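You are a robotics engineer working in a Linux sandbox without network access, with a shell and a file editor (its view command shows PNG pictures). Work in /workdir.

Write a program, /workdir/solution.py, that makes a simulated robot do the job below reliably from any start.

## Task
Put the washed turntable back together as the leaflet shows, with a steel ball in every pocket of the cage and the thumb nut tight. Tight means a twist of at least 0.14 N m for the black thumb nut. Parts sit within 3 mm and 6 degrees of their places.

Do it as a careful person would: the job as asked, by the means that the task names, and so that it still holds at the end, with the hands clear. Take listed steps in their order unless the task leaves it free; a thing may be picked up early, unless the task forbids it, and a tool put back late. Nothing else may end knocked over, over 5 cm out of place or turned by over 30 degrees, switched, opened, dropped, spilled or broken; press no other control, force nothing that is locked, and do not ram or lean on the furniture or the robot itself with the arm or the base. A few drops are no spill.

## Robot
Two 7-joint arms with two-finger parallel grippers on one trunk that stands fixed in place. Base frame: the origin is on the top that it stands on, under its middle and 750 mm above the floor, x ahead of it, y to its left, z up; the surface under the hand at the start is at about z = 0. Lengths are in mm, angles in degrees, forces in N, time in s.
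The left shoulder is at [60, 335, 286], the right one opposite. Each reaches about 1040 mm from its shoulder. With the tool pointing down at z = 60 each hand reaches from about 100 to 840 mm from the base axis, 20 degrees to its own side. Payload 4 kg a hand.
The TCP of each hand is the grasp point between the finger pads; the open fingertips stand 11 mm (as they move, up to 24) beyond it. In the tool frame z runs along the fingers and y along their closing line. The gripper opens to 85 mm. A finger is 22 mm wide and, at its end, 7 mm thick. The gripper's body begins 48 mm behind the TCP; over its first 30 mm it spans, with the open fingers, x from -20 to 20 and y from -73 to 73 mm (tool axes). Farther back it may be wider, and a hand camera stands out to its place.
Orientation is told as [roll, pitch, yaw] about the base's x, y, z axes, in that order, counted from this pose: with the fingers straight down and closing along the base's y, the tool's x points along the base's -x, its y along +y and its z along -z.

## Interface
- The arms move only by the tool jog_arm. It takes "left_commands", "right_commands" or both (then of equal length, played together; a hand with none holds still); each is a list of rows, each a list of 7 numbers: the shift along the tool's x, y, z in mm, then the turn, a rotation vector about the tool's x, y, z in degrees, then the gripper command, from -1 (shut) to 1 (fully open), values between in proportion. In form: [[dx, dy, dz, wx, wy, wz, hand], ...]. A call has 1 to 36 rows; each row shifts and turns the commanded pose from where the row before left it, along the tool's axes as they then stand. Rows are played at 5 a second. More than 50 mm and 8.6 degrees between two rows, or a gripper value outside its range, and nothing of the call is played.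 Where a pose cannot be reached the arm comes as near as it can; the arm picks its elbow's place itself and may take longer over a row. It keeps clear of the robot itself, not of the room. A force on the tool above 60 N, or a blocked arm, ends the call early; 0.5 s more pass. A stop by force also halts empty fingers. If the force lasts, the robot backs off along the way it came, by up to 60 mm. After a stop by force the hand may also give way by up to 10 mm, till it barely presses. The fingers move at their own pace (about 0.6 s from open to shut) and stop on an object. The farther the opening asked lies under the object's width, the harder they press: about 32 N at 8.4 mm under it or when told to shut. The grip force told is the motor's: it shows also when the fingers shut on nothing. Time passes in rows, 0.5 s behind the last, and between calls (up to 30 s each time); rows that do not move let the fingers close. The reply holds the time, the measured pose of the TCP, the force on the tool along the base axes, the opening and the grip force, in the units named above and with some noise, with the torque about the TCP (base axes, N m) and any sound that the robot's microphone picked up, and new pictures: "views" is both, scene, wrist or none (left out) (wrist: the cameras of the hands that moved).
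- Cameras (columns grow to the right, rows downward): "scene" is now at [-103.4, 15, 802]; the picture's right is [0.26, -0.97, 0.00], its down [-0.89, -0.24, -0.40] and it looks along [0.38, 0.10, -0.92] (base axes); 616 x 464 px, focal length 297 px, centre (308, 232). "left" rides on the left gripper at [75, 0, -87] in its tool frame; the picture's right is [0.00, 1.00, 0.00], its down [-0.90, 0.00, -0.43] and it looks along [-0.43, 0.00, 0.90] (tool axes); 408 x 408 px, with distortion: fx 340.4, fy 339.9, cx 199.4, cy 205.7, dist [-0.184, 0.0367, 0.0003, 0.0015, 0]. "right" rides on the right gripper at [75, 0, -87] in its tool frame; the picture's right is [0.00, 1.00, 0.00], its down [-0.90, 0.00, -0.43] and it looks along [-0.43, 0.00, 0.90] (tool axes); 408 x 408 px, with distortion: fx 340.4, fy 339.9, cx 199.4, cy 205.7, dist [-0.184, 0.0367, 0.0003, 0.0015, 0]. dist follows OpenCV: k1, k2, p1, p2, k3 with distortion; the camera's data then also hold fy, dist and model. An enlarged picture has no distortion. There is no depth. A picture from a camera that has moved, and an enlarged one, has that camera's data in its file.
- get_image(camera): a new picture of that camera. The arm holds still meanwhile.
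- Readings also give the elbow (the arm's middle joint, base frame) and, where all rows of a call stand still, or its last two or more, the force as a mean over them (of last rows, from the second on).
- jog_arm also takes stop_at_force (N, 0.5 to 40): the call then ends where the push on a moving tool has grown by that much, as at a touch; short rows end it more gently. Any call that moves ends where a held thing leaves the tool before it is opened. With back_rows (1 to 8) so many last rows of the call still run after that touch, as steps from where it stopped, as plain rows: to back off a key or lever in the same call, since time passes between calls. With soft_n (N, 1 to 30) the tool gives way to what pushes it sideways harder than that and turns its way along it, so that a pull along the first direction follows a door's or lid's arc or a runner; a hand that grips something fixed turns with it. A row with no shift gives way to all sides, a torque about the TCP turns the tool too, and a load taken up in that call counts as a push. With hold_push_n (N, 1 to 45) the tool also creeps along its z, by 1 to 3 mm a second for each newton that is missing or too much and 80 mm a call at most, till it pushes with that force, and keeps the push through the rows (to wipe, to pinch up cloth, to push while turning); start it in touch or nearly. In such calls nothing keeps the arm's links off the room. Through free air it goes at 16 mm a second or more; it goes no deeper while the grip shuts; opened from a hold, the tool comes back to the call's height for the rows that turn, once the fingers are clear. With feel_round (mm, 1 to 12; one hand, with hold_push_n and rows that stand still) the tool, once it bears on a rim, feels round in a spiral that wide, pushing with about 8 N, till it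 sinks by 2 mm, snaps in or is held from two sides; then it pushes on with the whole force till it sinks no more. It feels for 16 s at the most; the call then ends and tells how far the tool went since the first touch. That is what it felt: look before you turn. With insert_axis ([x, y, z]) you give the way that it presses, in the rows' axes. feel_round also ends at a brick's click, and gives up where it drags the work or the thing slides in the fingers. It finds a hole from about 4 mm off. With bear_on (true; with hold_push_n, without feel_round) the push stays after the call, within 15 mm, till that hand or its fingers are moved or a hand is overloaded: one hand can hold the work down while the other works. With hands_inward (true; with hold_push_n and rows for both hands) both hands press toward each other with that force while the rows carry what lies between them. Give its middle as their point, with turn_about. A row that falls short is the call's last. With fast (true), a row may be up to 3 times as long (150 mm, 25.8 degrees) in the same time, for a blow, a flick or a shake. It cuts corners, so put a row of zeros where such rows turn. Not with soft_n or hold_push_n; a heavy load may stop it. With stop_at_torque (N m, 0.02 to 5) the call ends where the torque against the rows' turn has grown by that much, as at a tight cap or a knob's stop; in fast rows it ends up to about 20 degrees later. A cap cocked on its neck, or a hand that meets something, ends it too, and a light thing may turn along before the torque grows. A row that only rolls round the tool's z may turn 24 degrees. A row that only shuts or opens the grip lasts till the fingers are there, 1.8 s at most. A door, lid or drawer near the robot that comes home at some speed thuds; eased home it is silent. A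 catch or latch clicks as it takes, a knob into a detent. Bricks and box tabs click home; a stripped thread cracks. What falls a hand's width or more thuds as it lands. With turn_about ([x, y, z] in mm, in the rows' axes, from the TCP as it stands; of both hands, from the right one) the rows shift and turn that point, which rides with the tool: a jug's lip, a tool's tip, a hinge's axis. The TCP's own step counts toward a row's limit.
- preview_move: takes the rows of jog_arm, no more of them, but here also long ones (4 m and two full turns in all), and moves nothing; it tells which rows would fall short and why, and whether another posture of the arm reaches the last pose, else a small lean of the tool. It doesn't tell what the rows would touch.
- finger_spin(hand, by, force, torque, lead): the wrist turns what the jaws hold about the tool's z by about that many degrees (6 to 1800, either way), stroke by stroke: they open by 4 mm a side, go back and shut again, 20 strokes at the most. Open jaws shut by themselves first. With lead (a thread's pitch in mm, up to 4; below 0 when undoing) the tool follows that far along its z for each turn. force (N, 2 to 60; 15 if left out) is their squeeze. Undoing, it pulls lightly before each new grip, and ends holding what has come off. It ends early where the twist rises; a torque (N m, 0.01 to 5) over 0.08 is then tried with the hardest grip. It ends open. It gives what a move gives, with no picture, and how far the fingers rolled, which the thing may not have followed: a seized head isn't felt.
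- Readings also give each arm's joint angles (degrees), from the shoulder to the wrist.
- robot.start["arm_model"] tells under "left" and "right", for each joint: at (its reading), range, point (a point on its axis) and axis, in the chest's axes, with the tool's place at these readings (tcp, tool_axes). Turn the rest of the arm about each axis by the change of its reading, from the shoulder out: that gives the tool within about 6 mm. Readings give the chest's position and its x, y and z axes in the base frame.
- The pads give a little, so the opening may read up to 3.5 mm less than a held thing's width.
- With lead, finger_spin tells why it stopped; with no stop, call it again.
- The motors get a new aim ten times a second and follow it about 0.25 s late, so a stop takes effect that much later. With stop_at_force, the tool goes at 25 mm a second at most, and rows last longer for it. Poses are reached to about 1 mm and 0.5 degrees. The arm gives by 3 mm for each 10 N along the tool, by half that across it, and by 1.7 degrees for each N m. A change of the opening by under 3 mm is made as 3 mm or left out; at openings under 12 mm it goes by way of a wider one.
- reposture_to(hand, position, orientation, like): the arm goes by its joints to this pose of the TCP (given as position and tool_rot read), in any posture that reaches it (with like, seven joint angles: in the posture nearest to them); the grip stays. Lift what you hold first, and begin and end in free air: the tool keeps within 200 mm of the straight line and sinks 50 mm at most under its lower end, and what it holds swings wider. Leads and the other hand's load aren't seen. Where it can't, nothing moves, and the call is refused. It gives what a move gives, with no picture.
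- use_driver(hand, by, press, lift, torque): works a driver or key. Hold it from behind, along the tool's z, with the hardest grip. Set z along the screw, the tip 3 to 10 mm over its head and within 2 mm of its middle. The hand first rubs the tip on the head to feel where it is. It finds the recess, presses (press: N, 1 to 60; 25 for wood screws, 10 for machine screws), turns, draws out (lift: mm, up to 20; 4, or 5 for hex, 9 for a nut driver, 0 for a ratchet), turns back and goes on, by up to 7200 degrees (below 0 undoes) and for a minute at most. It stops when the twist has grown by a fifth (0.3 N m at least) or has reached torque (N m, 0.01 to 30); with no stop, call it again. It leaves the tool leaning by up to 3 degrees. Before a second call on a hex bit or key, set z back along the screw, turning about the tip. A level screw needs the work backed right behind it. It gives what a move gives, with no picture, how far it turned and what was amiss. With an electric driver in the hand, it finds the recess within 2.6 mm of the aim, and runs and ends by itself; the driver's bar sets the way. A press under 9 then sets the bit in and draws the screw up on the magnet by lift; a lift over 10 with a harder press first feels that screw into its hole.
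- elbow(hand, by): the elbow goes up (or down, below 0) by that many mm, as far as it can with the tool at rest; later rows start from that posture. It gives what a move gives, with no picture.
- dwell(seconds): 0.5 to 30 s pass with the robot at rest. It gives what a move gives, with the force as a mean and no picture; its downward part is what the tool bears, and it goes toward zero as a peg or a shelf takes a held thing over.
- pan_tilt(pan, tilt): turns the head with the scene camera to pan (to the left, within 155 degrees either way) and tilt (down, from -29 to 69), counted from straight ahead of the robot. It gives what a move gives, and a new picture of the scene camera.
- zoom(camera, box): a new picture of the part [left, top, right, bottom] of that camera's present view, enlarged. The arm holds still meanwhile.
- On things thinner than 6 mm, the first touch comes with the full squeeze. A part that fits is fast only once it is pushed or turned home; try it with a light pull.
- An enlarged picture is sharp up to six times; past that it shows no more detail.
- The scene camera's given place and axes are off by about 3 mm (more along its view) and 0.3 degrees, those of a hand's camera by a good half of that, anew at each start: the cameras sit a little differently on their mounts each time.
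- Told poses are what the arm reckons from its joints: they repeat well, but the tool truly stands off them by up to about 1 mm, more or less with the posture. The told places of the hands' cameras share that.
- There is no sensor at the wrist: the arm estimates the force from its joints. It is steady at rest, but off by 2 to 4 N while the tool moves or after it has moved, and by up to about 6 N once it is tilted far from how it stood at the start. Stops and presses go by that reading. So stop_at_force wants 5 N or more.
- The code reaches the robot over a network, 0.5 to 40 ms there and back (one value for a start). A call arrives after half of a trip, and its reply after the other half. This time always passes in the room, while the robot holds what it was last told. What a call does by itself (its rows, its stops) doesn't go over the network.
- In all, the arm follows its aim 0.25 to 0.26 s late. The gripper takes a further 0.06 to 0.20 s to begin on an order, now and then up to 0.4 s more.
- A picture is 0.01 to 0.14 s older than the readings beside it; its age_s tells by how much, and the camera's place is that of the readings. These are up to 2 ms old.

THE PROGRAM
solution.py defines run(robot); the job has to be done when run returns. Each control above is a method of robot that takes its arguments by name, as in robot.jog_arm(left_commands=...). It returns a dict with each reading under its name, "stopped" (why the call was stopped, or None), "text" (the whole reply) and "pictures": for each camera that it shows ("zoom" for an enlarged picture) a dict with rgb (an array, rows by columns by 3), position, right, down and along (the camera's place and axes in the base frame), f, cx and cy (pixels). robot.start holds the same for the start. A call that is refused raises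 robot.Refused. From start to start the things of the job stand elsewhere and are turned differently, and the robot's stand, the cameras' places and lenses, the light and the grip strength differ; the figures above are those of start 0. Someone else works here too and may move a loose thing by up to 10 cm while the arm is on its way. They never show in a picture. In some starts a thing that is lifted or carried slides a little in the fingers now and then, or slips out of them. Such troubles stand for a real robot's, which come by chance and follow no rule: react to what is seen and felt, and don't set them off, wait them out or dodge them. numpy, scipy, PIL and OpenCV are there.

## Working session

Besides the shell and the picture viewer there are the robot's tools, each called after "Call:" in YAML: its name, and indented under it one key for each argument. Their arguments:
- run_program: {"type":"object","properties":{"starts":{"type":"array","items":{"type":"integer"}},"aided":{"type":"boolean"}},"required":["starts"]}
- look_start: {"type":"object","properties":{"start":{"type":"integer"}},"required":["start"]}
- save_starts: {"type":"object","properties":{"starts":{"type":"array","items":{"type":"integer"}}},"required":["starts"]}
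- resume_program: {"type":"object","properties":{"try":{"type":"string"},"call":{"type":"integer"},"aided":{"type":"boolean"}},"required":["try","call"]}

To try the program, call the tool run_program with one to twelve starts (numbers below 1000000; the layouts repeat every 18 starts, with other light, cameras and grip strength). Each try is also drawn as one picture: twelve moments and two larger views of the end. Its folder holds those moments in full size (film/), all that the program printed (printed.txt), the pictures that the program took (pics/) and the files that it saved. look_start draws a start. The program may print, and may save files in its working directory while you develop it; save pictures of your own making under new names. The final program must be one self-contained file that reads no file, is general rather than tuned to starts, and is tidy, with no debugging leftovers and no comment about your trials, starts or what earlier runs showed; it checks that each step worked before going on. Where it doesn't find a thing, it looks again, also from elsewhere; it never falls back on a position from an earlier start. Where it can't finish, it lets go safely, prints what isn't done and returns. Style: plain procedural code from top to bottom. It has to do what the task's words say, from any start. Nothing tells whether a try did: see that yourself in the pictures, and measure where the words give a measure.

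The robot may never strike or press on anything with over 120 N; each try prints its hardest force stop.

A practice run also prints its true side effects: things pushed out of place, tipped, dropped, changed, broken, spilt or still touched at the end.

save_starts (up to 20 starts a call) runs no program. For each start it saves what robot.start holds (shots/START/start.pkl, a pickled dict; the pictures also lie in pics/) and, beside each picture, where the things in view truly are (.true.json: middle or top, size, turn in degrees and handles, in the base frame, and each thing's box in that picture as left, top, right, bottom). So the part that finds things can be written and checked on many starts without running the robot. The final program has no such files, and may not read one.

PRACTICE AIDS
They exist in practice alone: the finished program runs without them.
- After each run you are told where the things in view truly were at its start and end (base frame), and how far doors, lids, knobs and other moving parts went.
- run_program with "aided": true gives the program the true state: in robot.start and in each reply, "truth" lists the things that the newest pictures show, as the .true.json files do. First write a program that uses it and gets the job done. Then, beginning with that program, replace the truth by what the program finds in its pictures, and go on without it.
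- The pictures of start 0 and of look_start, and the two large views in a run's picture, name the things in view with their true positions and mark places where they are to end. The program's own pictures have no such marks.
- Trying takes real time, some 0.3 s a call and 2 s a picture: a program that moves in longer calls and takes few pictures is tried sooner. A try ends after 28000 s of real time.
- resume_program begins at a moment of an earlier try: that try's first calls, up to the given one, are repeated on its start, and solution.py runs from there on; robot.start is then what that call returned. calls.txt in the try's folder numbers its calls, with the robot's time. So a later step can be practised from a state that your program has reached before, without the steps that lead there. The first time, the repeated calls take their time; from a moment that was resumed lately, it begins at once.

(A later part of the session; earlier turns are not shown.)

View /workdir/tmp/m.png

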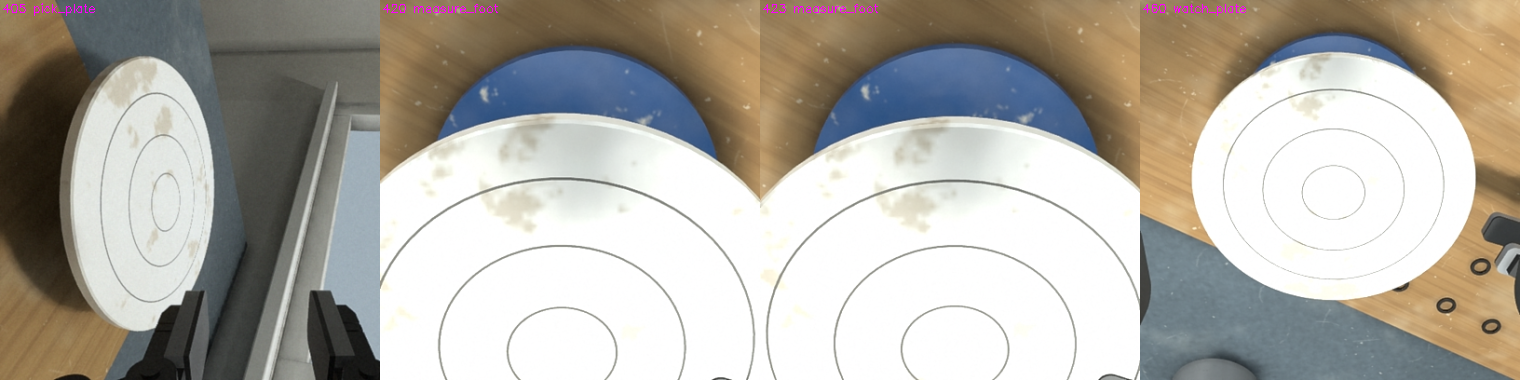

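```bash
cd /workdir && ls dev runs && wc -l dev/p*.py
```

```text
dev:
build.py
dims.py
dims2.py
dims3.py
lib0.py
mont.py
off.py
p1.py
p2.py
p3.py
p4.py
p5.py
p9.py
t_ball.py
t_board.py
t_find.py
t_fit.py
t_hand.py
t_log.py
t_plan.py
t_pock.py
x1.py
x2.py

runs:
002_start1
003_start0
004_start0
005_start0
006_start0
006_start1
006_start2
006_start3
006_start4
006_start5
006_start6
006_start7
006_start8
007_start10
007_start11
007_start12
007_start13
007_start14
007_start15
007_start16
007_start17
007_start9
008_start15
009_start15
010_start15
011_start15
012_start15
013_start15
014_start15
015_start15
016_start15
017_start15
018_start15
  120 dev/p1.py
  237 dev/p2.py
  111 dev/p3.py
  431 dev/p4.py
  415 dev/p5.py
   81 dev/p9.py
 1395 total
```

```bash
cd /workdir && cat dev/p1.py dev/p2.py
```

```text
"""Reassemble a stripped turntable: cage, six balls, hub, collar, thumb nut, plate.

Lengths are in mm and angles in degrees. A pose is a 4 x 4 matrix in the base frame; a part's
own origin is the middle of its underside and its z is its axis.
"""
import heapq
from itertools import product
from types import SimpleNamespace

import cv2
import numpy as np
from scipy.ndimage import maximum_filter
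from scipy.optimize import least_squares
from scipy.spatial.transform import Rotation

# ---------------------------------------------------------------- the parts and the gripper

# Each part as a stack of cylinders (radius, bottom, top) ...
SOLIDS = {
    "foot": [(78, 0, 10), (47, 10, 26), (6, 26, 74), (4, 74, 88)],
    "cage": [(46, 0, 6), (11, 6, 15)],
    "ball": [(8, 0, 16)],
    "hub": [(45, 0, 6), (22, 6, 22), (19.5, 22, 24)],
    "collar": [(11.9, 0, 8)],
    "nut": [(14.2, 0, 14)],
    "plate": [(28, 0, 44), (90, 44, 53.4)],
}
# ... and the circular edges that a camera sees of it (radius, height).
RIMS = {
    "foot": [(78, 10), (47.05, 26)],
    "cage": [(45.85, 6), (46, 0), (6.5, 15)],
    "hub": [(44.95, 6), (45, 0), (6.5, 24), (19.45, 24)],
    "collar": [(11.75, 8), (11.9, 0.3), (7.4, 8), (6.42, 7)],
    "nut": [(14.2, 14), (14.2, 0), (4.32, 14)],
    "plate": [(90, 53.2)],
}
# The corners of the board's top and of the leaning leaflet's face.
OUTLINES = {
    "board": [(-160, -400, 10), (160, -400, 10), (160, 400, 10), (-160, 400, 10)],
    "leaflet": [(0, -210, 2), (150, -210, 263), (150, 210, 263), (0, 210, 2)],
}
POCKET_CIRCLE, POCKET_RADIUS, BALL_RADIUS = 32.0, 8.56, 8.0
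BOARD_TOP, RACE_HEIGHT, SPINDLE_HEIGHT = 10.0, 26.0, 88.0
TABLE_AREA = np.array([[-60.0, -480.0], [660.0, 700.0]])
UP = np.array([0.0, 0.0, 1.0])


def unit(v):
    return v / np.linalg.norm(v, axis=-1, keepdims=True)


def turn(vector):
    return Rotation.from_rotvec(vector, degrees=True).as_matrix()


def turn_of(matrix):
    return Rotation.from_matrix(matrix).as_rotvec(degrees=True)


def pose(position=(0, 0, 0), axes=np.eye(3)):
    out = np.eye(4)
    out[:3, :3], out[:3, 3] = axes, position
    return out


def shifted(frame, shift):
    return pose(frame[:3, 3] + shift, frame[:3, :3])


def apart(a, b):
    """The level distance between two poses."""
    return float(np.linalg.norm(a[:2, 3] - b[:2, 3]))


def apply(frame, points):
    return np.asarray(points, float) @ frame[:3, :3].T + frame[:3, 3]


def swing(a, b):
    """The shortest rotation that takes direction a to direction b."""
    cross = np.cross(a, b)
    size = np.linalg.norm(cross)
    return turn(cross / max(size, 1e-12) * np.degrees(np.arctan2(size, a @ b)))


def tilt_of(frame):
    return float(np.degrees(np.arccos(min(1.0, abs(frame[2, 2])))))


def heading(angle):
    return np.array([np.cos(np.radians(angle)), np.sin(np.radians(angle)), 0.0])


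def top_of(kind, frame):
    return apply(frame, (BALL_RADIUS if kind == "ball" else RIMS[kind][0][1]) * UP)


def radius_of(kind):
    return max(radius for radius, _, _ in SOLIDS[kind])


def finger_reach(gap):
    """How far the fingertips stand beyond the TCP."""
    return 24.4 - 13.4 * ((gap - 10) / 75) ** 2


def gripper_boxes(gap):
    """Pads, fingers, linkage, body, wrist and camera as (low corner, high corner) in tool axes."""
    tip, half = finger_reach(gap), gap / 2
    boxes = [([-20, -40, -78], [20, 40, -48]), ([-46, -46, -330], [46, 46, -78]),
             ([46, -25, -125], [92, 25, -92])]
    for x, y0, y1, z0, z1 in ((11, half, half + 7.5, tip - 18, tip),
                              (11, half, half + 14, tip - 38, tip - 18),
                              (14, half + 2, half + 31, tip - 58, tip - 38),
                              (20, 0, 53 + gap / 4, -64, min(tip - 58, -40)),
                              (20, 0, 65 + gap / 10, -88, -64)):
        boxes += [([-x, y0, z0], [x, y1, z1]), ([-x, -y1, z0], [x, -y0, z1])]
    return np.array(boxes, float)


# ---------------------------------------------------------------- measuring in pictures

def project(picture, points):
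    """Pixel (column, row) of base-frame points, with whole numbers at pixel centres."""
    d = np.asarray(points, float) - picture["position"]
    depth = np.maximum(d @ picture["along"], 1.0)
    x, y = d @ picture["right"] / depth, d @ picture["down"] / depth
    if "dist" in picture:
        k1, k2, p1, p2, k3 = picture["dist"]
        r2 = np.minimum(x * x + y * y, 1.2)
        s = 1 + r2 * (k1 + r2 * (k2 + r2 * k3))
        x, y = (x * s + 2 * p1 * x * y + p2 * (r2 + 2 * x * x),
                y * s + 2 * p2 * x * y + p1 * (r2 + 2 * y * y))
    return np.stack([picture["cx"] - 0.5 + picture["f"] * x,
                     picture["cy"] - 0.5 + picture.get("fy", picture["f"]) * y], -1)


def pixels_per_mm(picture, point):
    return picture["f"] / ((point - picture["position"]) @ picture["along"])


def in_picture(picture, pixels, margin=0):
    size = np.array(picture["rgb"].shape[1::-1])
    return ((pixels >= margin) & (pixels <= size - 1 - margin)).all(-1)


def sample(image, pixels):
    pixels = pixels.astype(np.float32)
    return cv2.remap(image, pixels[..., 0], pixels[..., 1], cv2.INTER_LINEAR,
                     borderMode=cv2.BORDER_REPLICATE)


def crop(picture, point, radius):
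    """The piece of a picture that shows `radius` mm around a point."""
    reach = radius * pixels_per_mm(picture, point) * 1.25
    size = np.array(picture["rgb"].shape[1::-1])
    low = np.clip(project(picture, point) - reach, 0, size - 8).astype(int)
    high = np.clip(project(picture, point) + reach, low + 8, size).astype(int)
    return dict(picture, rgb=picture["rgb"][low[1]:high[1], low[0]:high[0]],
                cx=picture["cx"] - low[0], cy=picture["cy"] - low[1])


def log_colours(rgb):
    return np.log(rgb.astype(np.float32) + 20)


def edge_field(image, blur, floor):
    """Edge direction at twice its angle, as a complex number whose size nears 1 on a clear edge."""
    smooth = cv2.GaussianBlur(image, (0, 0), blur)
    gx = cv2.Sobel(smooth, -1, 1, 0) * (blur / 8)
    gy = cv2.Sobel(smooth, -1, 0, 1) * (blur / 8)
    xx, yy, xy = (gx * gx).sum(2), (gy * gy).sum(2), (gx * gy).sum(2)
    return (xx - yy + 2j * xy) / (xx + yy + floor ** 2)


def behind_part(points, eye, kind, frame):
    """Which points a part hides from the eye."""
    into = np.linalg.inv(frame)
    start = apply(into, points)
    ray = apply(into, eye) - start
    ray[np.abs(ray) < 1e-9] = 1e-9
    nearest = -(start[:, :2] * ray[:, :2]).sum(1) / (ray[:, :2] ** 2).sum(1)
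    hidden = np.zeros(len(points), bool)
    for radius, bottom, top in SOLIDS[kind]:
        a, b = (bottom + 0.3 - start[:, 2]) / ray[:, 2], (top - 0.3 - start[:, 2]) / ray[:, 2]
        low, high = np.maximum(np.minimum(a, b), 0), np.minimum(np.maximum(a, b), 1)
        closest = start[:, :2] + np.clip(nearest, low, high)[:, None] * ray[:, :2]
        hidden |= (low < high) & (np.linalg.norm(closest, axis=1) < radius - 0.15)
    return hidden


def gripper_mask(picture):
    """Where a hand's own fingers stand in the picture of its camera."""
    mask = np.zeros(picture["rgb"].shape[:2], np.uint8)
    if "tool" in picture:
        for low, high in gripper_boxes(picture["gap"])[3:]:
            corners = np.array(np.meshgrid(*zip(low, high))).reshape(3, -1).T
            pixels = np.clip(project(picture, apply(picture["tool"], corners)), -2e4, 2e4)
            cv2.fillConvexPoly(mask, cv2.convexHull(pixels.astype(np.int32)), 1)
    return mask


def model_edges(kind, frame, eye):
    """Points on a part's edges, and next to each a second point along the same edge."""
    def circle(radius, middle, count):
        angle = np.arange(count)[:, None] * 2 * np.pi / count + [0, 0.01]
        return np.stack([np.cos(angle), np.sin(angle), 0 * angle], -1) * radius + middle

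    if kind in OUTLINES:
        corners = np.array(OUTLINES[kind], float)
        share = (np.linspace(0.03, 0.97, 40)[:, None] + [0, 0.001])[..., None]
        sides = [a + share * (b - a) for a, b in zip(corners, np.roll(corners, 1, 0))]
        if kind == "board":  # where a side faces the eye, the outline is that side's lower edge
            seen_from = apply(np.linalg.inv(frame), eye)[:2]
            for side in sides:
                middle = side.mean((0, 1))[:2]
                side[..., 2] *= (seen_from - middle) @ middle < 0
        return apply(frame, np.concatenate(sides))
    if kind == "ball":
        middle = frame[:3, 3] + BALL_RADIUS * frame[:3, 2]
        facing = pose(middle, swing(UP, unit(eye - middle)))
        return apply(facing, circle(BALL_RADIUS - 0.06, 0, 90))
    circles = [circle(r, h * UP, int(np.clip(5 * r, 40, 110))) for r, h in RIMS[kind]]
    if kind == "cage":
        circles += [circle(POCKET_RADIUS, POCKET_CIRCLE * heading(60 * i) + 6 * UP, 24) for i in range(6)]
    return apply(frame, np.concatenate(circles))


def visible_edges(view, kind, frame, others):
    """Pixels and normals of a part's edges, and which of them the picture can show."""
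    eye = view["position"]
    points = model_edges(kind, frame, eye)
    pixels = project(view, points)
    along = unit(pixels[:, 1] - pixels[:, 0])
    pixels = pixels[:, 0]
    shown = in_picture(view, pixels, 3) & (sample(view["mask"], pixels[None])[0] == 0)
    for other, place in list(others) + ([(kind, frame)] if kind in RIMS else []):
        shown &= ~behind_part(points[:, 0], eye, other, place)
    return pixels, along[:, ::-1] * [1, -1], shown


def nearest_edges(image, pixels, normals, span):
    """The offset of the clearest edge along each normal, and its strength."""
    steps = np.linspace(-span, span, 33)
    line = pixels[:, None] + steps[None, :, None] * normals[:, None]
    along = (normals[:, ::-1] * [1, -1])[:, None]
    profile = sum(sample(image, line + k * along) for k in (-3, -1.5, 0, 1.5, 3)) / 5
    strength = np.linalg.norm(np.gradient(profile, steps, axis=1), axis=2)
    best = (strength * np.exp(-(steps / span) ** 2)).argmax(1).clip(1, len(steps) - 2)
    before, peak, after = (strength[np.arange(len(best)), best + k] for k in (-1, 0, 1))
    between = (0.5 * (before - after) / np.minimum(before - 2 * peak + after, -1e-9)).clip(-1, 1)
    return steps[best] + between * (steps[1] - steps[0]), peak


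def nudged(frame, change):
    return pose(frame[:3, 3] + change[:3], turn(change[3:]) @ frame[:3, :3])


def prepare(picture, kind, point):
    """A picture together with the filtered images that fitting this kind of part needs."""
    image = log_colours(picture["rgb"])
    if kind in OUTLINES:
        image, slack = (image - image.mean(2, keepdims=True)) / 2, 3.0
    else:
        slack = 0.15 + SOLIDS[kind][0][0] / 100
    blur = max(1.0, slack * pixels_per_mm(picture, point))
    return dict(picture, mask=gripper_mask(picture), blur=blur, smooth=cv2.GaussianBlur(image, (0, 0), 0.9),
                coarse=edge_field(image, blur, 0.02), fine=edge_field(image, max(1.2, blur / 2), 0.012))


def refine_pose(views, kind, start, spread, others):
    """Pull a model onto the pictures' edges; `spread` is how far from `start` it may plausibly lie."""
    frame = start
    for width in (3, 3, 2, 2, 1, 1, 0, 0):
        terms = []
        for view in views:
            pixels, normals, shown = visible_edges(view, kind, frame, others)
            if shown.sum() < 12:
                return frame
            span = max(2.5, width * view["blur"])
            pixels, normals = pixels[shown], normals[shown]
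            offsets, strength = nearest_edges(view["smooth"], pixels, normals, span)
            moved = [project(view, model_edges(kind, nudged(frame, 0.01 * e), view["position"])[shown, 0])
                     for e in np.eye(6)]
            slopes = np.stack([((m - pixels) * normals).sum(1) / 0.01 for m in moved], 1)
            terms.append(np.c_[np.c_[slopes, offsets] / (span / 5), np.minimum(strength / 0.01, 1)])
        terms = np.concatenate(terms)
        slopes, offsets, trust = terms[:, :6], terms[:, 6], terms[:, 7]
        astray = np.r_[frame[:3, 3] - start[:3, 3], turn_of(frame[:3, :3] @ start[:3, :3].T)]
        change = np.zeros(6)
        for _ in range(6):
            weight = trust / (1 + (offsets - slopes @ change) ** 2) ** 2 / 9
            change = np.linalg.solve(slopes.T * weight @ slopes + np.diag(spread ** -2.0),
                                     slopes.T * weight @ offsets - astray * spread ** -2.0)
        frame = nudged(frame, change)
    return frame


def support_of(views, field, kind, frame, others, shifts=np.zeros((1, 2))):
    """For each level shift of a model, how well the pictures' edges agree with it (1 at best)."""
    total = np.zeros(len(shifts))
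    for view in views:
        pixels, normals, shown = visible_edges(view, kind, frame, others)
        if shown.sum() >= 24:
            per_mm = project(view, frame[:3, 3] + np.eye(3)[:2]) - project(view, frame[:3, 3])
            at = np.rint(pixels[shown] + (shifts @ per_mm)[:, None]).astype(int)
            rows, columns = view[field].shape
            found = view[field][at[..., 1].clip(0, rows - 1), at[..., 0].clip(0, columns - 1)]
            total += (found * (normals[shown] @ [1, -1j]) ** 2).real.mean(1)
    return total / len(views)


def fit_part(pictures, kind, guesses, search, spread, others=()):
    """The pose that explains the pictures best, within `search` mm of a guess, and its edge support."""
    views = [prepare(picture, kind, guesses[0][:3, 3]) for picture in pictures]
    step = min(view["blur"] / pixels_per_mm(view, guesses[0][:3, 3]) for view in views) * 1.3
    steps = np.arange(-int(search / step), int(search / step) + 1) * step
    shifts = np.stack(np.meshgrid(steps, steps), -1).reshape(-1, 2)
    starts = []
    for guess in guesses:
        support = support_of(views, "coarse", kind, guess, others, shifts)
        starts.append((support.max(), shifted(guess, np.r_[shifts[support.argmax()], 0])))
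    fits = [refine_pose(views, kind, start, np.array(spread, float), others)
            for _, start in sorted(starts, key=lambda s: -s[0])[:4]]
    supports = [support_of(views, "fine", kind, frame, others)[0] for frame in fits]
    return fits[int(np.argmax(supports))], float(max(supports))


def lying_guesses(kind, eye, seen_at, aslant):
    """Ways in which a part whose top was seen at this point may lie: flat on table or board, or aslant."""
    height = BALL_RADIUS if kind == "ball" else RIMS[kind][0][1]
    lies = [(0, np.eye(3)), (BOARD_TOP, np.eye(3))]
    if aslant:
        tilts = (8,) if kind in ("cage", "hub") else (12, 25, 38)
        lies = [(SOLIDS[kind][0][0] * np.sin(np.radians(t)), turn(t * heading(a)))
                for t in tilts for a in range(0, 360, 30)]
    guesses = []
    for level, axes in lies:
        top = eye + (seen_at - eye) * (level + height * axes[2, 2] - eye[2]) / (seen_at[2] - eye[2])
        guesses += [pose(top - height * axes[:, 2], axes @ turn(spin * UP))
                    for spin in (range(0, 60, 10) if kind == "cage" else (0,))]
    return guesses


def fit_lying(pictures, kind, seen_at, search, others=()):
    """The pose of a loose part and its edge support; it counts as flat unless a slant fits better."""
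    eye, spin = pictures[0]["position"], 20 if kind == "cage" else 0.01
    frame, support = fit_part(pictures, kind, lying_guesses(kind, eye, seen_at, False), search,
                              (20, 20, 0.3, 0.1, 0.1, spin), others)
    if kind != "ball":
        guesses = lying_guesses(kind, eye, seen_at, True) if kind not in ("foot", "plate") else []
        aslant, better = fit_part(pictures, kind, guesses + [frame], search, (20, 20, 4, 15, 15, spin), others)
        if better > support + 0.03 and tilt_of(aslant) > (1.5 if SOLIDS[kind][0][0] > 20 else 5):
            return aslant, better
    return frame, support
```

```bash
cd /workdir && cat dev/p3.py
```

```text
# ---------------------------------------------------------------- finding things in a picture

LEAST_CERTAINTY = {"foot": 0.62, "plate": 0.65, "hub": 0.65, "cage": 0.65, "nut": 0.65, "collar": 0.66, "ball": 0.48}


def top_view(picture, height):
    """The picture redrawn on a level plane at 1 mm a pixel: log colours, where it is valid, its corner."""
    low, high = TABLE_AREA
    if "tool" in picture:
        low, high = np.maximum(low, picture["tool"][:2, 3] - 260), np.minimum(high, picture["tool"][:2, 3] + 260)
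    x, y = np.meshgrid(np.arange(low[0], high[0]), np.arange(low[1], high[1]))
    pixels = project(picture, np.stack([x, y, np.full_like(x, height)], -1))
    valid = in_picture(picture, pixels, 1) & (sample(gripper_mask(picture), pixels) == 0)
    return sample(log_colours(picture["rgb"]), pixels), valid, low


def ring_kernel(inner, outer):
    steps = np.arange(-int(outer), int(outer) + 1)
    distance = np.hypot(*np.meshgrid(steps, steps))
    return ((distance >= inner) & (distance <= outer)).astype(np.uint8)


def ring_mean(image, inner, outer):
    kernel = ring_kernel(inner, outer).astype(np.float32)
    return cv2.filter2D(image, -1, kernel / kernel.sum())


def circle_evidence(field, radius):
    """At each pixel, how well the edges around it follow a circle of this radius (1 at best)."""
    steps = np.arange(-int(radius) - 3, int(radius) + 4)
    offset = steps[None] + 1j * steps[:, None]
    weight = np.exp(-(np.abs(offset) - radius) ** 2)
    kernel = (weight / weight.sum() * np.exp(2j * np.angle(offset))).astype(np.complex64)
    field = field.astype(np.complex64)
    return cv2.filter2D(field.real, -1, kernel.real) + cv2.filter2D(field.imag, -1, kernel.imag)


def likeness(kind, image, valid):
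    """At each pixel of a top view, how much it looks like the middle of this part's top edge."""
    radius = BALL_RADIUS if kind == "ball" else RIMS[kind][0][0]
    field = edge_field(image, 0.7 + radius / 35, 0.04) * valid
    outline = circle_evidence(field, radius)
    red, blue = image[..., 0], image[..., 2]
    if kind == "ball":
        pale = image.min(2)
        around = (ring_mean(pale, 11, 16) + cv2.dilate(ring_mean(pale, 0, 3), ring_kernel(13, 14))) / 2
        shine = cv2.dilate(cv2.GaussianBlur(pale, (0, 0), 1), ring_kernel(0, 4)) - around
        grey = ring_mean(blue - red, 0, 4) > -0.4
        return grey * (np.clip(ring_mean(pale, 0, 5) - around, 0, 0.35) + np.clip(shine, 0, 0.7) / 2) \
            * (0.6 + outline)
    if kind == "collar":
        lighter = ring_mean(red, 7.5, 11) - ring_mean(red, 15, 19)
        yellow = ring_mean(red - blue, 7.5, 11) - np.maximum(ring_mean(red - blue, 15, 19), 0.3)
        brass = (lighter > -0.5) & ((yellow > 0.1) | (lighter - ring_mean(red, 0, 4) + ring_mean(red, 15, 19) > 0.3))
        return brass * (outline + circle_evidence(field, 6.8)) / 2
    if kind == "nut":
        dull = (ring_mean(red, 6, 12) - ring_mean(red, 18, 22) < 0.4) & (ring_mean(red - blue, 6, 12) < 0.5)
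        return dull * (outline + circle_evidence(field, 4.3)) / 2
    blueness = ring_mean(blue - red, 0.7 * radius, 0.95 * radius)
    return outline * {"foot": blueness > 0.15, "hub": blueness > 0.15, "cage": blueness < -0.35,
                      "plate": np.abs(blueness) < 0.4}[kind]


def behind_leaflet(points, eye, leaflet):
    """Which points lie in the leaflet's part of the view."""
    corners = apply(leaflet, np.array(OUTLINES["leaflet"], float))
    sides = np.cross(corners - eye, np.roll(corners, 1, 0) - eye)
    inside = (points - eye) @ sides.T
    return (inside > 0).all(1) | (inside < 0).all(1)


def find_parts(picture, kind, others, leaflet=None, near=None, count=1):
    """Up to `count` parts of a kind as (pose, certainty), the surest first; `others` are known parts."""
    height = BOARD_TOP / 2 + (BALL_RADIUS if kind == "ball" else RIMS[kind][0][1])
    image, valid, corner = top_view(picture, height)
    score = likeness(kind, image, valid) * valid
    rows, columns = np.nonzero((score == maximum_filter(score, 13)) & (score > 0.25))
    order = np.argsort(-score[rows, columns])
    rows, columns = rows[order], columns[order]
    points = np.c_[columns + corner[0], rows + corner[1], np.full(len(rows), height)]
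    free = np.ones(len(points), bool)
    for other, frame in others:
        free &= np.linalg.norm(points[:, :2] - frame[:2, 3], axis=1) > SOLIDS[other][0][0] + 2
        free &= ~behind_part(points, picture["position"], other, frame)
    if leaflet is not None:
        free &= ~behind_leaflet(points, picture["position"], leaflet)
    if near is not None:
        free &= np.linalg.norm(points[:, :2] - near[:2], axis=1) < 130
    found = []
    for point, like in list(zip(points[free], score[rows, columns][free]))[:count + 3]:
        piece = crop(picture, point, radius_of(kind) + 18)
        frame, support = fit_lying([piece], kind, point, 4, others)
        found.append((frame, (support + like) / 2))
    return sorted([f for f in found if f[1] > LEAST_CERTAINTY[kind]], key=lambda f: -f[1])[:count]


def find_outline(picture, kind, around):
    """The pose of the board or the leaflet, searched for around a point on the table."""
    guesses = [pose(around * [1, 1, 0], turn(yaw * UP)) for yaw in np.arange(-12, 13, 1.5)]
    spread = (30, 30, 5 if kind == "board" else 0.01, 0.01, 0.01, 5)
    return fit_part([picture], kind, [fit_part([picture], kind, guesses, 150, spread)[0]], 6, spread)


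def pocket_filled(picture, pocket):
    """Whether a ball sits in a pocket: its edge mirrors the yellow cage all round, and its middle is grey."""
    middle = pocket + BALL_RADIUS * UP
    facing = pose(middle, swing(UP, unit(picture["position"] - middle)))
    rings = [[apply(facing, radius * heading(angle)) for angle in range(0, 360, 10)] for radius in (2, 3, 6.4, 7)]
    colours = sample(log_colours(picture["rgb"]), project(picture, rings))
    yellow = colours[..., 0] - colours[..., 2]
    return np.percentile(yellow[2:].max(0), 25) - np.median(yellow[:2]), np.median(yellow[:2]), np.std(colours[:2].mean(2))
```

```bash
cd /workdir && cat dev/p4.py
```

```text
# ---------------------------------------------------------------- moving the arms

SIDE = {"left": 1, "right": -1}
FINGERS_DOWN = np.diag([-1.0, 1.0, -1.0])
PARKING = {"left": ((300, 600, 380), 60), "right": ((330, -380, 380), -45)}
USUAL_JOINTS = [-20, 25, -55, 90, 20, 80, 145]

job = SimpleNamespace()


class Setback(Exception):
    """A step did not work out; another attempt may."""


class Unfinished(Exception):
    """The job cannot be done."""


def command(control, **arguments):
    reply = getattr(job.robot, control)(**arguments)
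    job.readings.update(reply)
    return reply


def other_hand(hand):
    return "left" if hand == "right" else "right"


def finger_gap(hand):
    return job.readings[hand + "_finger_gap"]


def tool_pose(hand):
    axes = Rotation.from_euler("xyz", job.readings[hand + "_tool_rot"], degrees=True).as_matrix()
    return pose(job.readings[hand + "_position"], axes @ FINGERS_DOWN)


def tool_axes(yaw, lean=(0, 0, 0)):
    return turn(lean) @ turn(yaw * UP) @ FINGERS_DOWN


def level_axes(yaw, slope=0):
    """The tool on its side with one finger over the other, pointing to the left at yaw 0."""
    return turn(yaw * UP) @ turn([90 - slope, 0, 0]) @ FINGERS_DOWN


def lean_and_yaw(hand, frame):
    """A tool's lean as a rotation vector, then its yaw, counted within the turn that this wrist has."""
    lean = swing(-UP, frame[:3, 2])
    yaw, middle = turn_of(lean.T @ frame[:3, :3] @ FINGERS_DOWN)[2], 110 * SIDE[hand]
    return np.r_[turn_of(lean), (yaw - middle + 180) % 360 - 180 + middle]


def poses_along(hand, waypoints, step, degrees=8):
    """The tool's poses on straight lines through the waypoints, in steps no longer than those given."""
    poses = waypoints[:1]
    for a, b in zip(waypoints, waypoints[1:]):
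        start, end = (np.r_[frame[:3, 3], lean_and_yaw(hand, frame)] for frame in (a, b))
        change = end - start
        count = max(1, np.linalg.norm(change[:3]) / step, (np.linalg.norm(change[3:6]) + abs(change[6])) / degrees)
        for between in np.linspace(start, end, int(np.ceil(count)) + 1)[1:]:
            poses.append(pose(between[:3], tool_axes(between[6], between[3:6])))
    return poses


def rows_of(hand, poses):
    steps = [np.linalg.inv(a) @ b for a, b in zip(poses, poses[1:])]
    return [np.r_[s[:3, 3], turn_of(s[:3, :3]), job.opening[hand] / 42.5 - 1].tolist() for s in steps]


def play(hand, rows, **options):
    """Play rows of any number; tells why they were stopped, or None."""
    for first in range(0, len(rows), 36):
        reply = command("jog_arm", **{hand + "_commands": rows[first:first + 36]}, **options)
        if reply["stopped"]:
            return reply["stopped"]
    return None


def distance_to(hand, target):
    return float(np.linalg.norm(tool_pose(hand)[:3, 3] - target[:3, 3]))


def move(hand, *waypoints, step=30):
    """Move through free air."""
    stopped = play(hand, rows_of(hand, poses_along(hand, [tool_pose(hand), *waypoints], step)))
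    if stopped:
        raise Setback(f"the {hand} arm was stopped: {stopped}")
    if distance_to(hand, waypoints[-1]) > 12:
        raise Setback(f"the {hand} arm fell short of its aim")


def settle(hand, target):
    """Move to a pose close by, as exactly as the arm can."""
    for _ in range(4):
        astray = np.linalg.norm(turn_of(tool_pose(hand)[:3, :3] @ target[:3, :3].T))
        if distance_to(hand, target) < 0.6 and astray < 0.5:
            return
        move(hand, target, step=12)


def feel_to(hand, target, force=7, step=3):
    """Move gently until the target or a touch; tells how much of the way is left."""
    way = unit(target[:3, 3] - tool_pose(hand)[:3, 3])
    play(hand, rows_of(hand, poses_along(hand, [tool_pose(hand), target], step, 2)), stop_at_force=force)
    return float((target[:3, 3] - tool_pose(hand)[:3, 3]) @ way)


def set_fingers(hand, opening):
    job.opening[hand] = float(np.clip(opening, 0, 85))
    play(hand, rows_of(hand, [np.eye(4)] * 3))


def drawn_back(tool, distance):
    return shifted(tool, -distance * tool[:3, 2])


def known_parts():
    """Every part whose place is known, except the one in hand, as (kind, pose)."""
    foot = [] if job.foot is None else [("foot", job.foot)]
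    return foot + [(kind, job.foot @ frame) for kind, frame in job.fitted] + job.loose


def rise_to_pass(hand, tool):
    """How far a pose has to be raised to pass over all things. Loads are kept low, so that they can't fall far."""
    probes = [(drawn_back(tool, back)[:3, 3], 75, 80) for back in (70, 160, 250, 330)]  # place, radius, headroom
    if job.held and job.held.hand == hand:
        probes.append(((tool @ job.held.frame)[:3, 3], max(radius_of(job.held.kind), 20) + 10, 14))
        rise = 0
    else:
        probes.append((tool[:3, 3], 90, 55))
        rise = max(0, 130 - tool[2, 3])
    for place, radius, headroom in probes:
        rise = max(rise, BOARD_TOP + 4 + headroom - place[2])
        for kind, frame in known_parts():
            for r, _, top in SOLIDS[kind]:
                away = np.linalg.norm(place[:2] - frame[:2, 3]) - r - radius
                rise = max(rise, frame[2, 3] + top + headroom - max(away, 0) - place[2])
    return rise


def in_reach(hand, waypoints):
    poses = poses_along(hand, [tool_pose(hand), *waypoints], 100, 30)
    poses = [poses[i] for i in np.unique(np.linspace(0, len(poses) - 1, 30).round().astype(int))]
    reply = job.robot.preview_move(**{hand + "_commands": rows_of(hand, poses)})
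    return "fall short" not in reply["text"]


def route_to(hand, target, *beyond):
    """Waypoints over everything in between to a target, if the arm reaches it and those beyond it."""
    start = tool_pose(hand)
    middle = pose([390, 60 * SIDE[hand], (start[2, 3] + target[2, 3]) / 2], start[:3, :3])
    for corners in ([start, target], [start, middle, target]):
        route = [shifted(tool, rise_to_pass(hand, tool) * UP) for tool in poses_along(hand, corners, 29)] + [target]
        if in_reach(hand, route + list(beyond)):
            return route
    return None


def repose(hand, target):
    """Swing the arm by its joints into its usual posture, at a pose high over the table."""
    move(hand, shifted(tool_pose(hand), max(0, 240 - tool_pose(hand)[2, 3]) * UP))
    angles = Rotation.from_matrix(target[:3, :3] @ FINGERS_DOWN).as_euler("xyz", degrees=True)
    command("reposture_to", hand=hand, position=target[:3, 3].tolist(), orientation=angles.tolist(),
            like=USUAL_JOINTS)


def travel(hand, target):
    route = route_to(hand, target)
    if route is None:
        raise Setback(f"the {hand} hand finds no way to its aim")
    move(hand, *route)


def park(hand):
    """Take a hand out of the head's view and out of the other hand's way, its arm in the usual posture."""
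    position, yaw = PARKING[hand]
    target = pose(position, tool_axes(yaw))
    if job.held and job.held.hand == hand and job.held.kind == "plate":
        target = pose((400, -150, 200), level_axes(15))
    if distance_to(hand, target) > 15:
        route = route_to(hand, target) if job.readings[hand + "_joint angles"][1] > 0 else None
        if route:
            move(hand, *route, step=30 if job.held else 45)
        else:
            repose(hand, target)


# ---------------------------------------------------------------- looking

def moved_camera(picture, change):
    axes = {axis: change[:3, :3] @ picture[axis] for axis in ("right", "down", "along")}
    return dict(picture, position=apply(change, picture["position"]), **axes)


def corrected(picture, error):
    """A hand's picture with its camera where it truly sits; `error` is counted in the tool's axes."""
    return moved_camera(picture, picture["tool"] @ nudged(np.eye(4), error) @ np.linalg.inv(picture["tool"]))


def hand_picture(hand, point, radius):
    """An enlarged picture from a hand's camera of `radius` mm around a point."""
    lens = moved_camera(job.lens[hand], tool_pose(hand))
    size = np.array(lens["rgb"].shape[1::-1])
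    reach = np.clip(radius * pixels_per_mm(lens, point), size / 12, size / 2)
    middle = np.clip(project(lens, point), reach, size - reach)
    box = np.r_[middle - reach, middle + reach].astype(int).tolist()
    picture = command("zoom", camera=hand, box=box)["pictures"]["zoom"]
    return corrected(dict(picture, tool=tool_pose(hand), gap=finger_gap(hand)), job.camera_error[hand])


def head_picture():
    """The table from the head's camera, four times enlarged by piecing zoomed pictures together."""
    whole = command("pan_tilt", pan=10, tilt=62)["pictures"]["scene"]
    size = np.array(whole["rgb"].shape[1::-1])
    tile = size // 4
    corners = project(whole, [(x, y, 0) for x in TABLE_AREA[:, 0] for y in TABLE_AREA[:, 1]])
    low, high = np.maximum(corners.min(0), 0), np.minimum(corners.max(0), size)
    counts = np.ceil((high - low - 12) / (tile - 12)).astype(int)
    large = cv2.resize(whole["rgb"], None, fx=4, fy=4, interpolation=cv2.INTER_CUBIC)
    for left, top in product(*(np.linspace(low[i], high[i] - tile[i], counts[i]).astype(int) for i in (0, 1))):
        box = np.r_[left, top, left + tile[0], top + tile[1]].tolist()
        piece = command("zoom", camera="scene", box=box)["pictures"]["zoom"]["rgb"]
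        coarse = large[4 * top:4 * top + size[1], 4 * left:4 * left + size[0]]
        coarse[:] = np.clip(piece * np.median((coarse + 1.0) / (piece + 1.0), axis=(0, 1)), 0, 255)
    return dict(whole, rgb=large, f=4 * whole["f"], cx=4 * whole["cx"], cy=4 * whole["cy"],
                position=whole["position"] + job.head_error)


def still_loose(kind):
    """How many parts of a kind are neither fitted nor in hand."""
    taken = [k for k, _ in job.fitted] + ([job.held.kind] if job.held else [])
    return (6 if kind == "ball" else 1) - taken.count(kind)


def off_board(points):
    """How far points lie beside the board; below zero over it."""
    return (np.abs(apply(np.linalg.inv(job.board), points)[..., :2]) - OUTLINES["board"][2][:2]).max(-1)


def at_rest(kind, frame, eye):
    """A part seen from afar, slid along the line of sight onto the board or, beside it, the table."""
    sight = top_of(kind, frame) - eye
    on_board, on_table = (shifted(frame, sight * (level - frame[2, 3]) / sight[2]) for level in (BOARD_TOP, 0))
    if tilt_of(frame) > 1:
        return frame
    return on_board if off_board(on_board[:3, 3]) < 0.6 * radius_of(kind) else on_table


def survey():
    """Find the foot and all loose parts anew, and the first time the board and the leaflet as well."""
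    for hand in SIDE:
        park(hand)
    picture = head_picture()
    if job.board is None:
        board, support = find_outline(picture, "board", np.r_[TABLE_AREA.mean(0), 0])
        if support < 0.4:
            raise Setback("the board is not in sight")
        job.head_error = -board[2, 3] * UP
        picture, job.board = moved_camera(picture, pose(job.head_error)), shifted(board, job.head_error)
        job.leaflet = find_outline(picture, "leaflet", apply(job.board, [200, 0, 0]))[0]
    for frame, _ in find_parts(picture, "foot", []):
        frame = at_rest("foot", pose(frame[:3, 3]), picture["position"])
        if job.foot is None or apart(frame, job.foot) > 5:
            job.foot = frame
    if job.foot is None:
        raise Setback("the foot is not in sight")
    job.loose = []
    for kind in ("plate", "hub", "cage", "nut", "collar", "ball"):
        if still_loose(kind):
            mistaken = [frame for k, frame in job.mistaken if k == kind]
            found = find_parts(picture, kind, known_parts(), job.leaflet, count=still_loose(kind) + len(mistaken))
            found = [at_rest(kind, frame, picture["position"]) for frame, _ in found]
            found = [frame for frame in found if all(apart(frame, wrong) > 5 for wrong in mistaken)]
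            job.loose += [(kind, frame) for frame in found[:still_loose(kind)]]


def search(kind):
    """Look for a part that the head does not see, with the hands' cameras all over the table."""
    for y, x in product(range(-340, 600, 170), (460, 290, 120)):
        spot = np.array([x, y, BOARD_TOP])
        try:
            hand = hover(spot, 20, 170, SIDE)
        except Setback:
            continue
        picture = hand_picture(hand, spot, 300)
        for frame, _ in find_parts(picture, kind, known_parts(), job.leaflet, near=spot):
            return at_rest(kind, frame, picture["position"])
    raise Unfinished(f"no {kind} can be found")


def camera_error_from(views):
    """A hand camera's error, and the foot's place, that make views of the foot from all sides agree."""
    level = job.foot[2, 3]
    seen = [visible_edges(dict(picture, mask=gripper_mask(picture)), "foot", frame, []) for picture, frame in views]

    def misfit(unknown):
        edges = model_edges("foot", pose([*unknown[6:], level]), None)[:, 0]
        across = [((project(corrected(picture, unknown[:6]), edges) - pixels) * normals).sum(1)[shown]
                  for (picture, _), (pixels, normals, shown) in zip(views, seen)]
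        return np.concatenate(across + [unknown[:6] / [2, 2, 2, 0.2, 0.2, 0.2]])

    best = least_squares(misfit, np.r_[np.zeros(6), views[0][1][:2, 3]])
    if np.percentile(np.abs(best.fun), 90) > 2.5:
        raise Setback("the views of the foot disagree")
    return best.x[:6], pose([*best.x[6:], level])


def calibrate(hand):
    """Find how a hand's camera sits on its mount by looking at the foot from four sides."""
    park(other_hand(hand))
    job.camera_error[hand], views = np.zeros(6), []
    for yaw, height, aside in ((225, 150, -25), (150, 210, 30), (75, 150, 25), (0, 190, -25)):
        axes = tool_axes(yaw * SIDE[hand])
        travel(hand, pose(job.foot[:3, 3] + axes @ [15, aside, -height], axes))
        picture = hand_picture(hand, job.foot[:3, 3] + 15 * UP, 100)
        frame, support = fit_part([picture], "foot", [job.foot], 16, (20, 20, 20, 5, 5, 0.01))
        if support < 0.7:
            raise Setback("the foot is not where it was")
        views.append((picture, frame))
    job.camera_error[hand], job.foot = camera_error_from(views)


def calibrate_cameras():
    """Calibrate both hands' cameras, then shift all that the head has seen so that it agrees with them."""
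    seen = job.foot
    for hand in SIDE:
        calibrate(hand)
    shift = (job.foot - seen)[:3, 3] * [1, 1, 0]
    job.head_error = job.head_error + shift
    job.board, job.leaflet = shifted(job.board, shift), shifted(job.leaflet, shift)
    job.loose = [(kind, shifted(frame, shift)) for kind, frame in job.loose]


# ---------------------------------------------------------------- choosing a grasp

# Where a part is gripped: its width there, the height of that place, and how far the fingertips pass it.
GRIPS = {"cage": (22, 10.5, 3.2), "ball": (16, 8, 6), "hub": (44, 15, 6), "collar": (23.8, 4, 2.5),
         "nut": (28.4, 7, 4.5), "plate": (10, 49, 17)}
FINGER_ROOM = 13


def gripper_points(gap):
    shares = np.array(list(product(np.linspace(0, 1, 5), repeat=3)))
    points = np.array([low + shares * (high - low) for low, high in gripper_boxes(gap)])
    wrist = points[1, :, :2]
    wrist *= wrist.max() / np.maximum(np.linalg.norm(wrist, axis=1, keepdims=True), wrist.max())
    return np.concatenate(points)


def clearance(points, parts):
    """Roughly how far points stay from table, board, leaflet, robot and parts; sure heights count more."""
    rooms = [8 * points[:, 2], np.maximum(off_board(points) + 1, 8 * (points[:, 2] - BOARD_TOP))]
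    x, y, z = apply(np.linalg.inv(job.leaflet), points).T
    rooms.append(np.max([0.5 * z - 0.87 * x, np.abs(y) - 212, z - 270], 0))
    rooms += [np.linalg.norm(points[:, :2] - column, axis=1) - 60 for column in ((0, 0), (60, 335), (60, -335))]
    for kind, frame in parts:
        x, y, z = apply(np.linalg.inv(frame), points).T
        rooms += [np.max([np.hypot(x, y) - r, bottom - z, 2 * (z - top)], 0) for r, bottom, top in SOLIDS[kind]]
    return float(np.min(rooms))


def strain(hand, tool):
    """How awkward a pose is for an arm: by the wrist's distance from the shoulder, and by its turn."""
    stretch = np.linalg.norm(drawn_back(tool, 310)[:3, 3] - [60, 335 * SIDE[hand], 286])
    if not 255 < stretch < 725:
        return np.inf
    yaw = lean_and_yaw(hand, tool)[3] * SIDE[hand]
    return max(0, abs(stretch - 470) - 170) / 6 + abs(yaw - 40) / 45 + max(0, -15 - yaw) / 5


def grasps_of(kind, frame):
    """Ways to grip a part across its axis, as (cost, tool pose)."""
    width, height, depth = GRIPS[kind]
    middle, upright = apply(frame, height * UP), swing(UP, frame[:3, 2])
    offsets = (0, -5, 5) if kind == "ball" else (0,)
    for yaw, lean, offset in product(range(0, 360, 15), (0, -12, 12, -24, 24, -36, 36), offsets):
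        axes = upright @ tool_axes(yaw) @ turn([0, lean, 0])
        corner = 11 * np.sin(np.radians(abs(lean)))
        for shallower in {corner} if kind in ("cage", "hub") else {0, corner / 2, corner, 2.5}:
            if shallower < depth + 0.5:
                tool = pose(middle + axes @ [offset, 0, depth - shallower - finger_reach(width)], axes)
                yield abs(lean) / 3 + tilt_of(tool) / 4 + abs(offset) + 3 * shallower, tool


def choose(options, gaps, parts, run_up):
    """Of (cost, hand, tool pose) options, the cheapest with room to spare that is in reach after its run-up."""
    points = np.concatenate([gripper_points(gap) for gap in gaps])
    queue = [(cost + strain(hand, tool), i, False) for i, (cost, hand, tool) in enumerate(options)]
    heapq.heapify(queue)
    previews = 0
    while queue and queue[0][0] < np.inf and previews < 40:
        cost, i, weighed = heapq.heappop(queue)
        _, hand, tool = options[i]
        if not weighed:
            room = clearance(apply(tool, points), parts)
            if room > 0:
                heapq.heappush(queue, (cost + max(0, 12 - room) ** 2 / 4, i, True))
            continue
        previews += 1
        park(other_hand(hand))
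        if route_to(hand, run_up(tool), tool):
            return hand, tool
    raise Setback("no hand can get there")


def turning_cost(hand, tool):
    return np.linalg.norm(lean_and_yaw(hand, tool) - lean_and_yaw(hand, tool_pose(hand))) / 10


def hover(point, beyond, height, hands, yaws=range(0, 360, 30)):
    """Take one of the hands `height` over a point and `beyond` past it as its camera looks; tells which."""
    tools = [pose(point + tool_axes(yaw) @ [-beyond, 0, -height], tool_axes(yaw)) for yaw in yaws]
    options = [(turning_cost(hand, tool) / 2 + distance_to(hand, tool) / 100, hand, tool) for hand in hands for tool in tools]
    hand, target = choose(options, [85], [], lambda tool: tool)
    job.opening[hand] = 85.0
    travel(hand, target)
    return hand


def choose_grasp(kind, frame, hand=None):
    """A hand and its pose for gripping a part; a hand that is already there rather keeps its turn."""
    grasps = list(grasps_of(kind, frame))
    if hand:
        options = [(cost + turning_cost(hand, tool), hand, tool) for cost, tool in grasps]
    else:
        options = [(cost + 3 * (h == "left"), h, tool) for cost, tool in grasps for h in SIDE]
    near = [part for part in known_parts() if apart(part[1], frame) < 260]
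    return choose(options, (GRIPS[kind][0], GRIPS[kind][0] + FINGER_ROOM), near, lambda tool: drawn_back(tool, 45))
```

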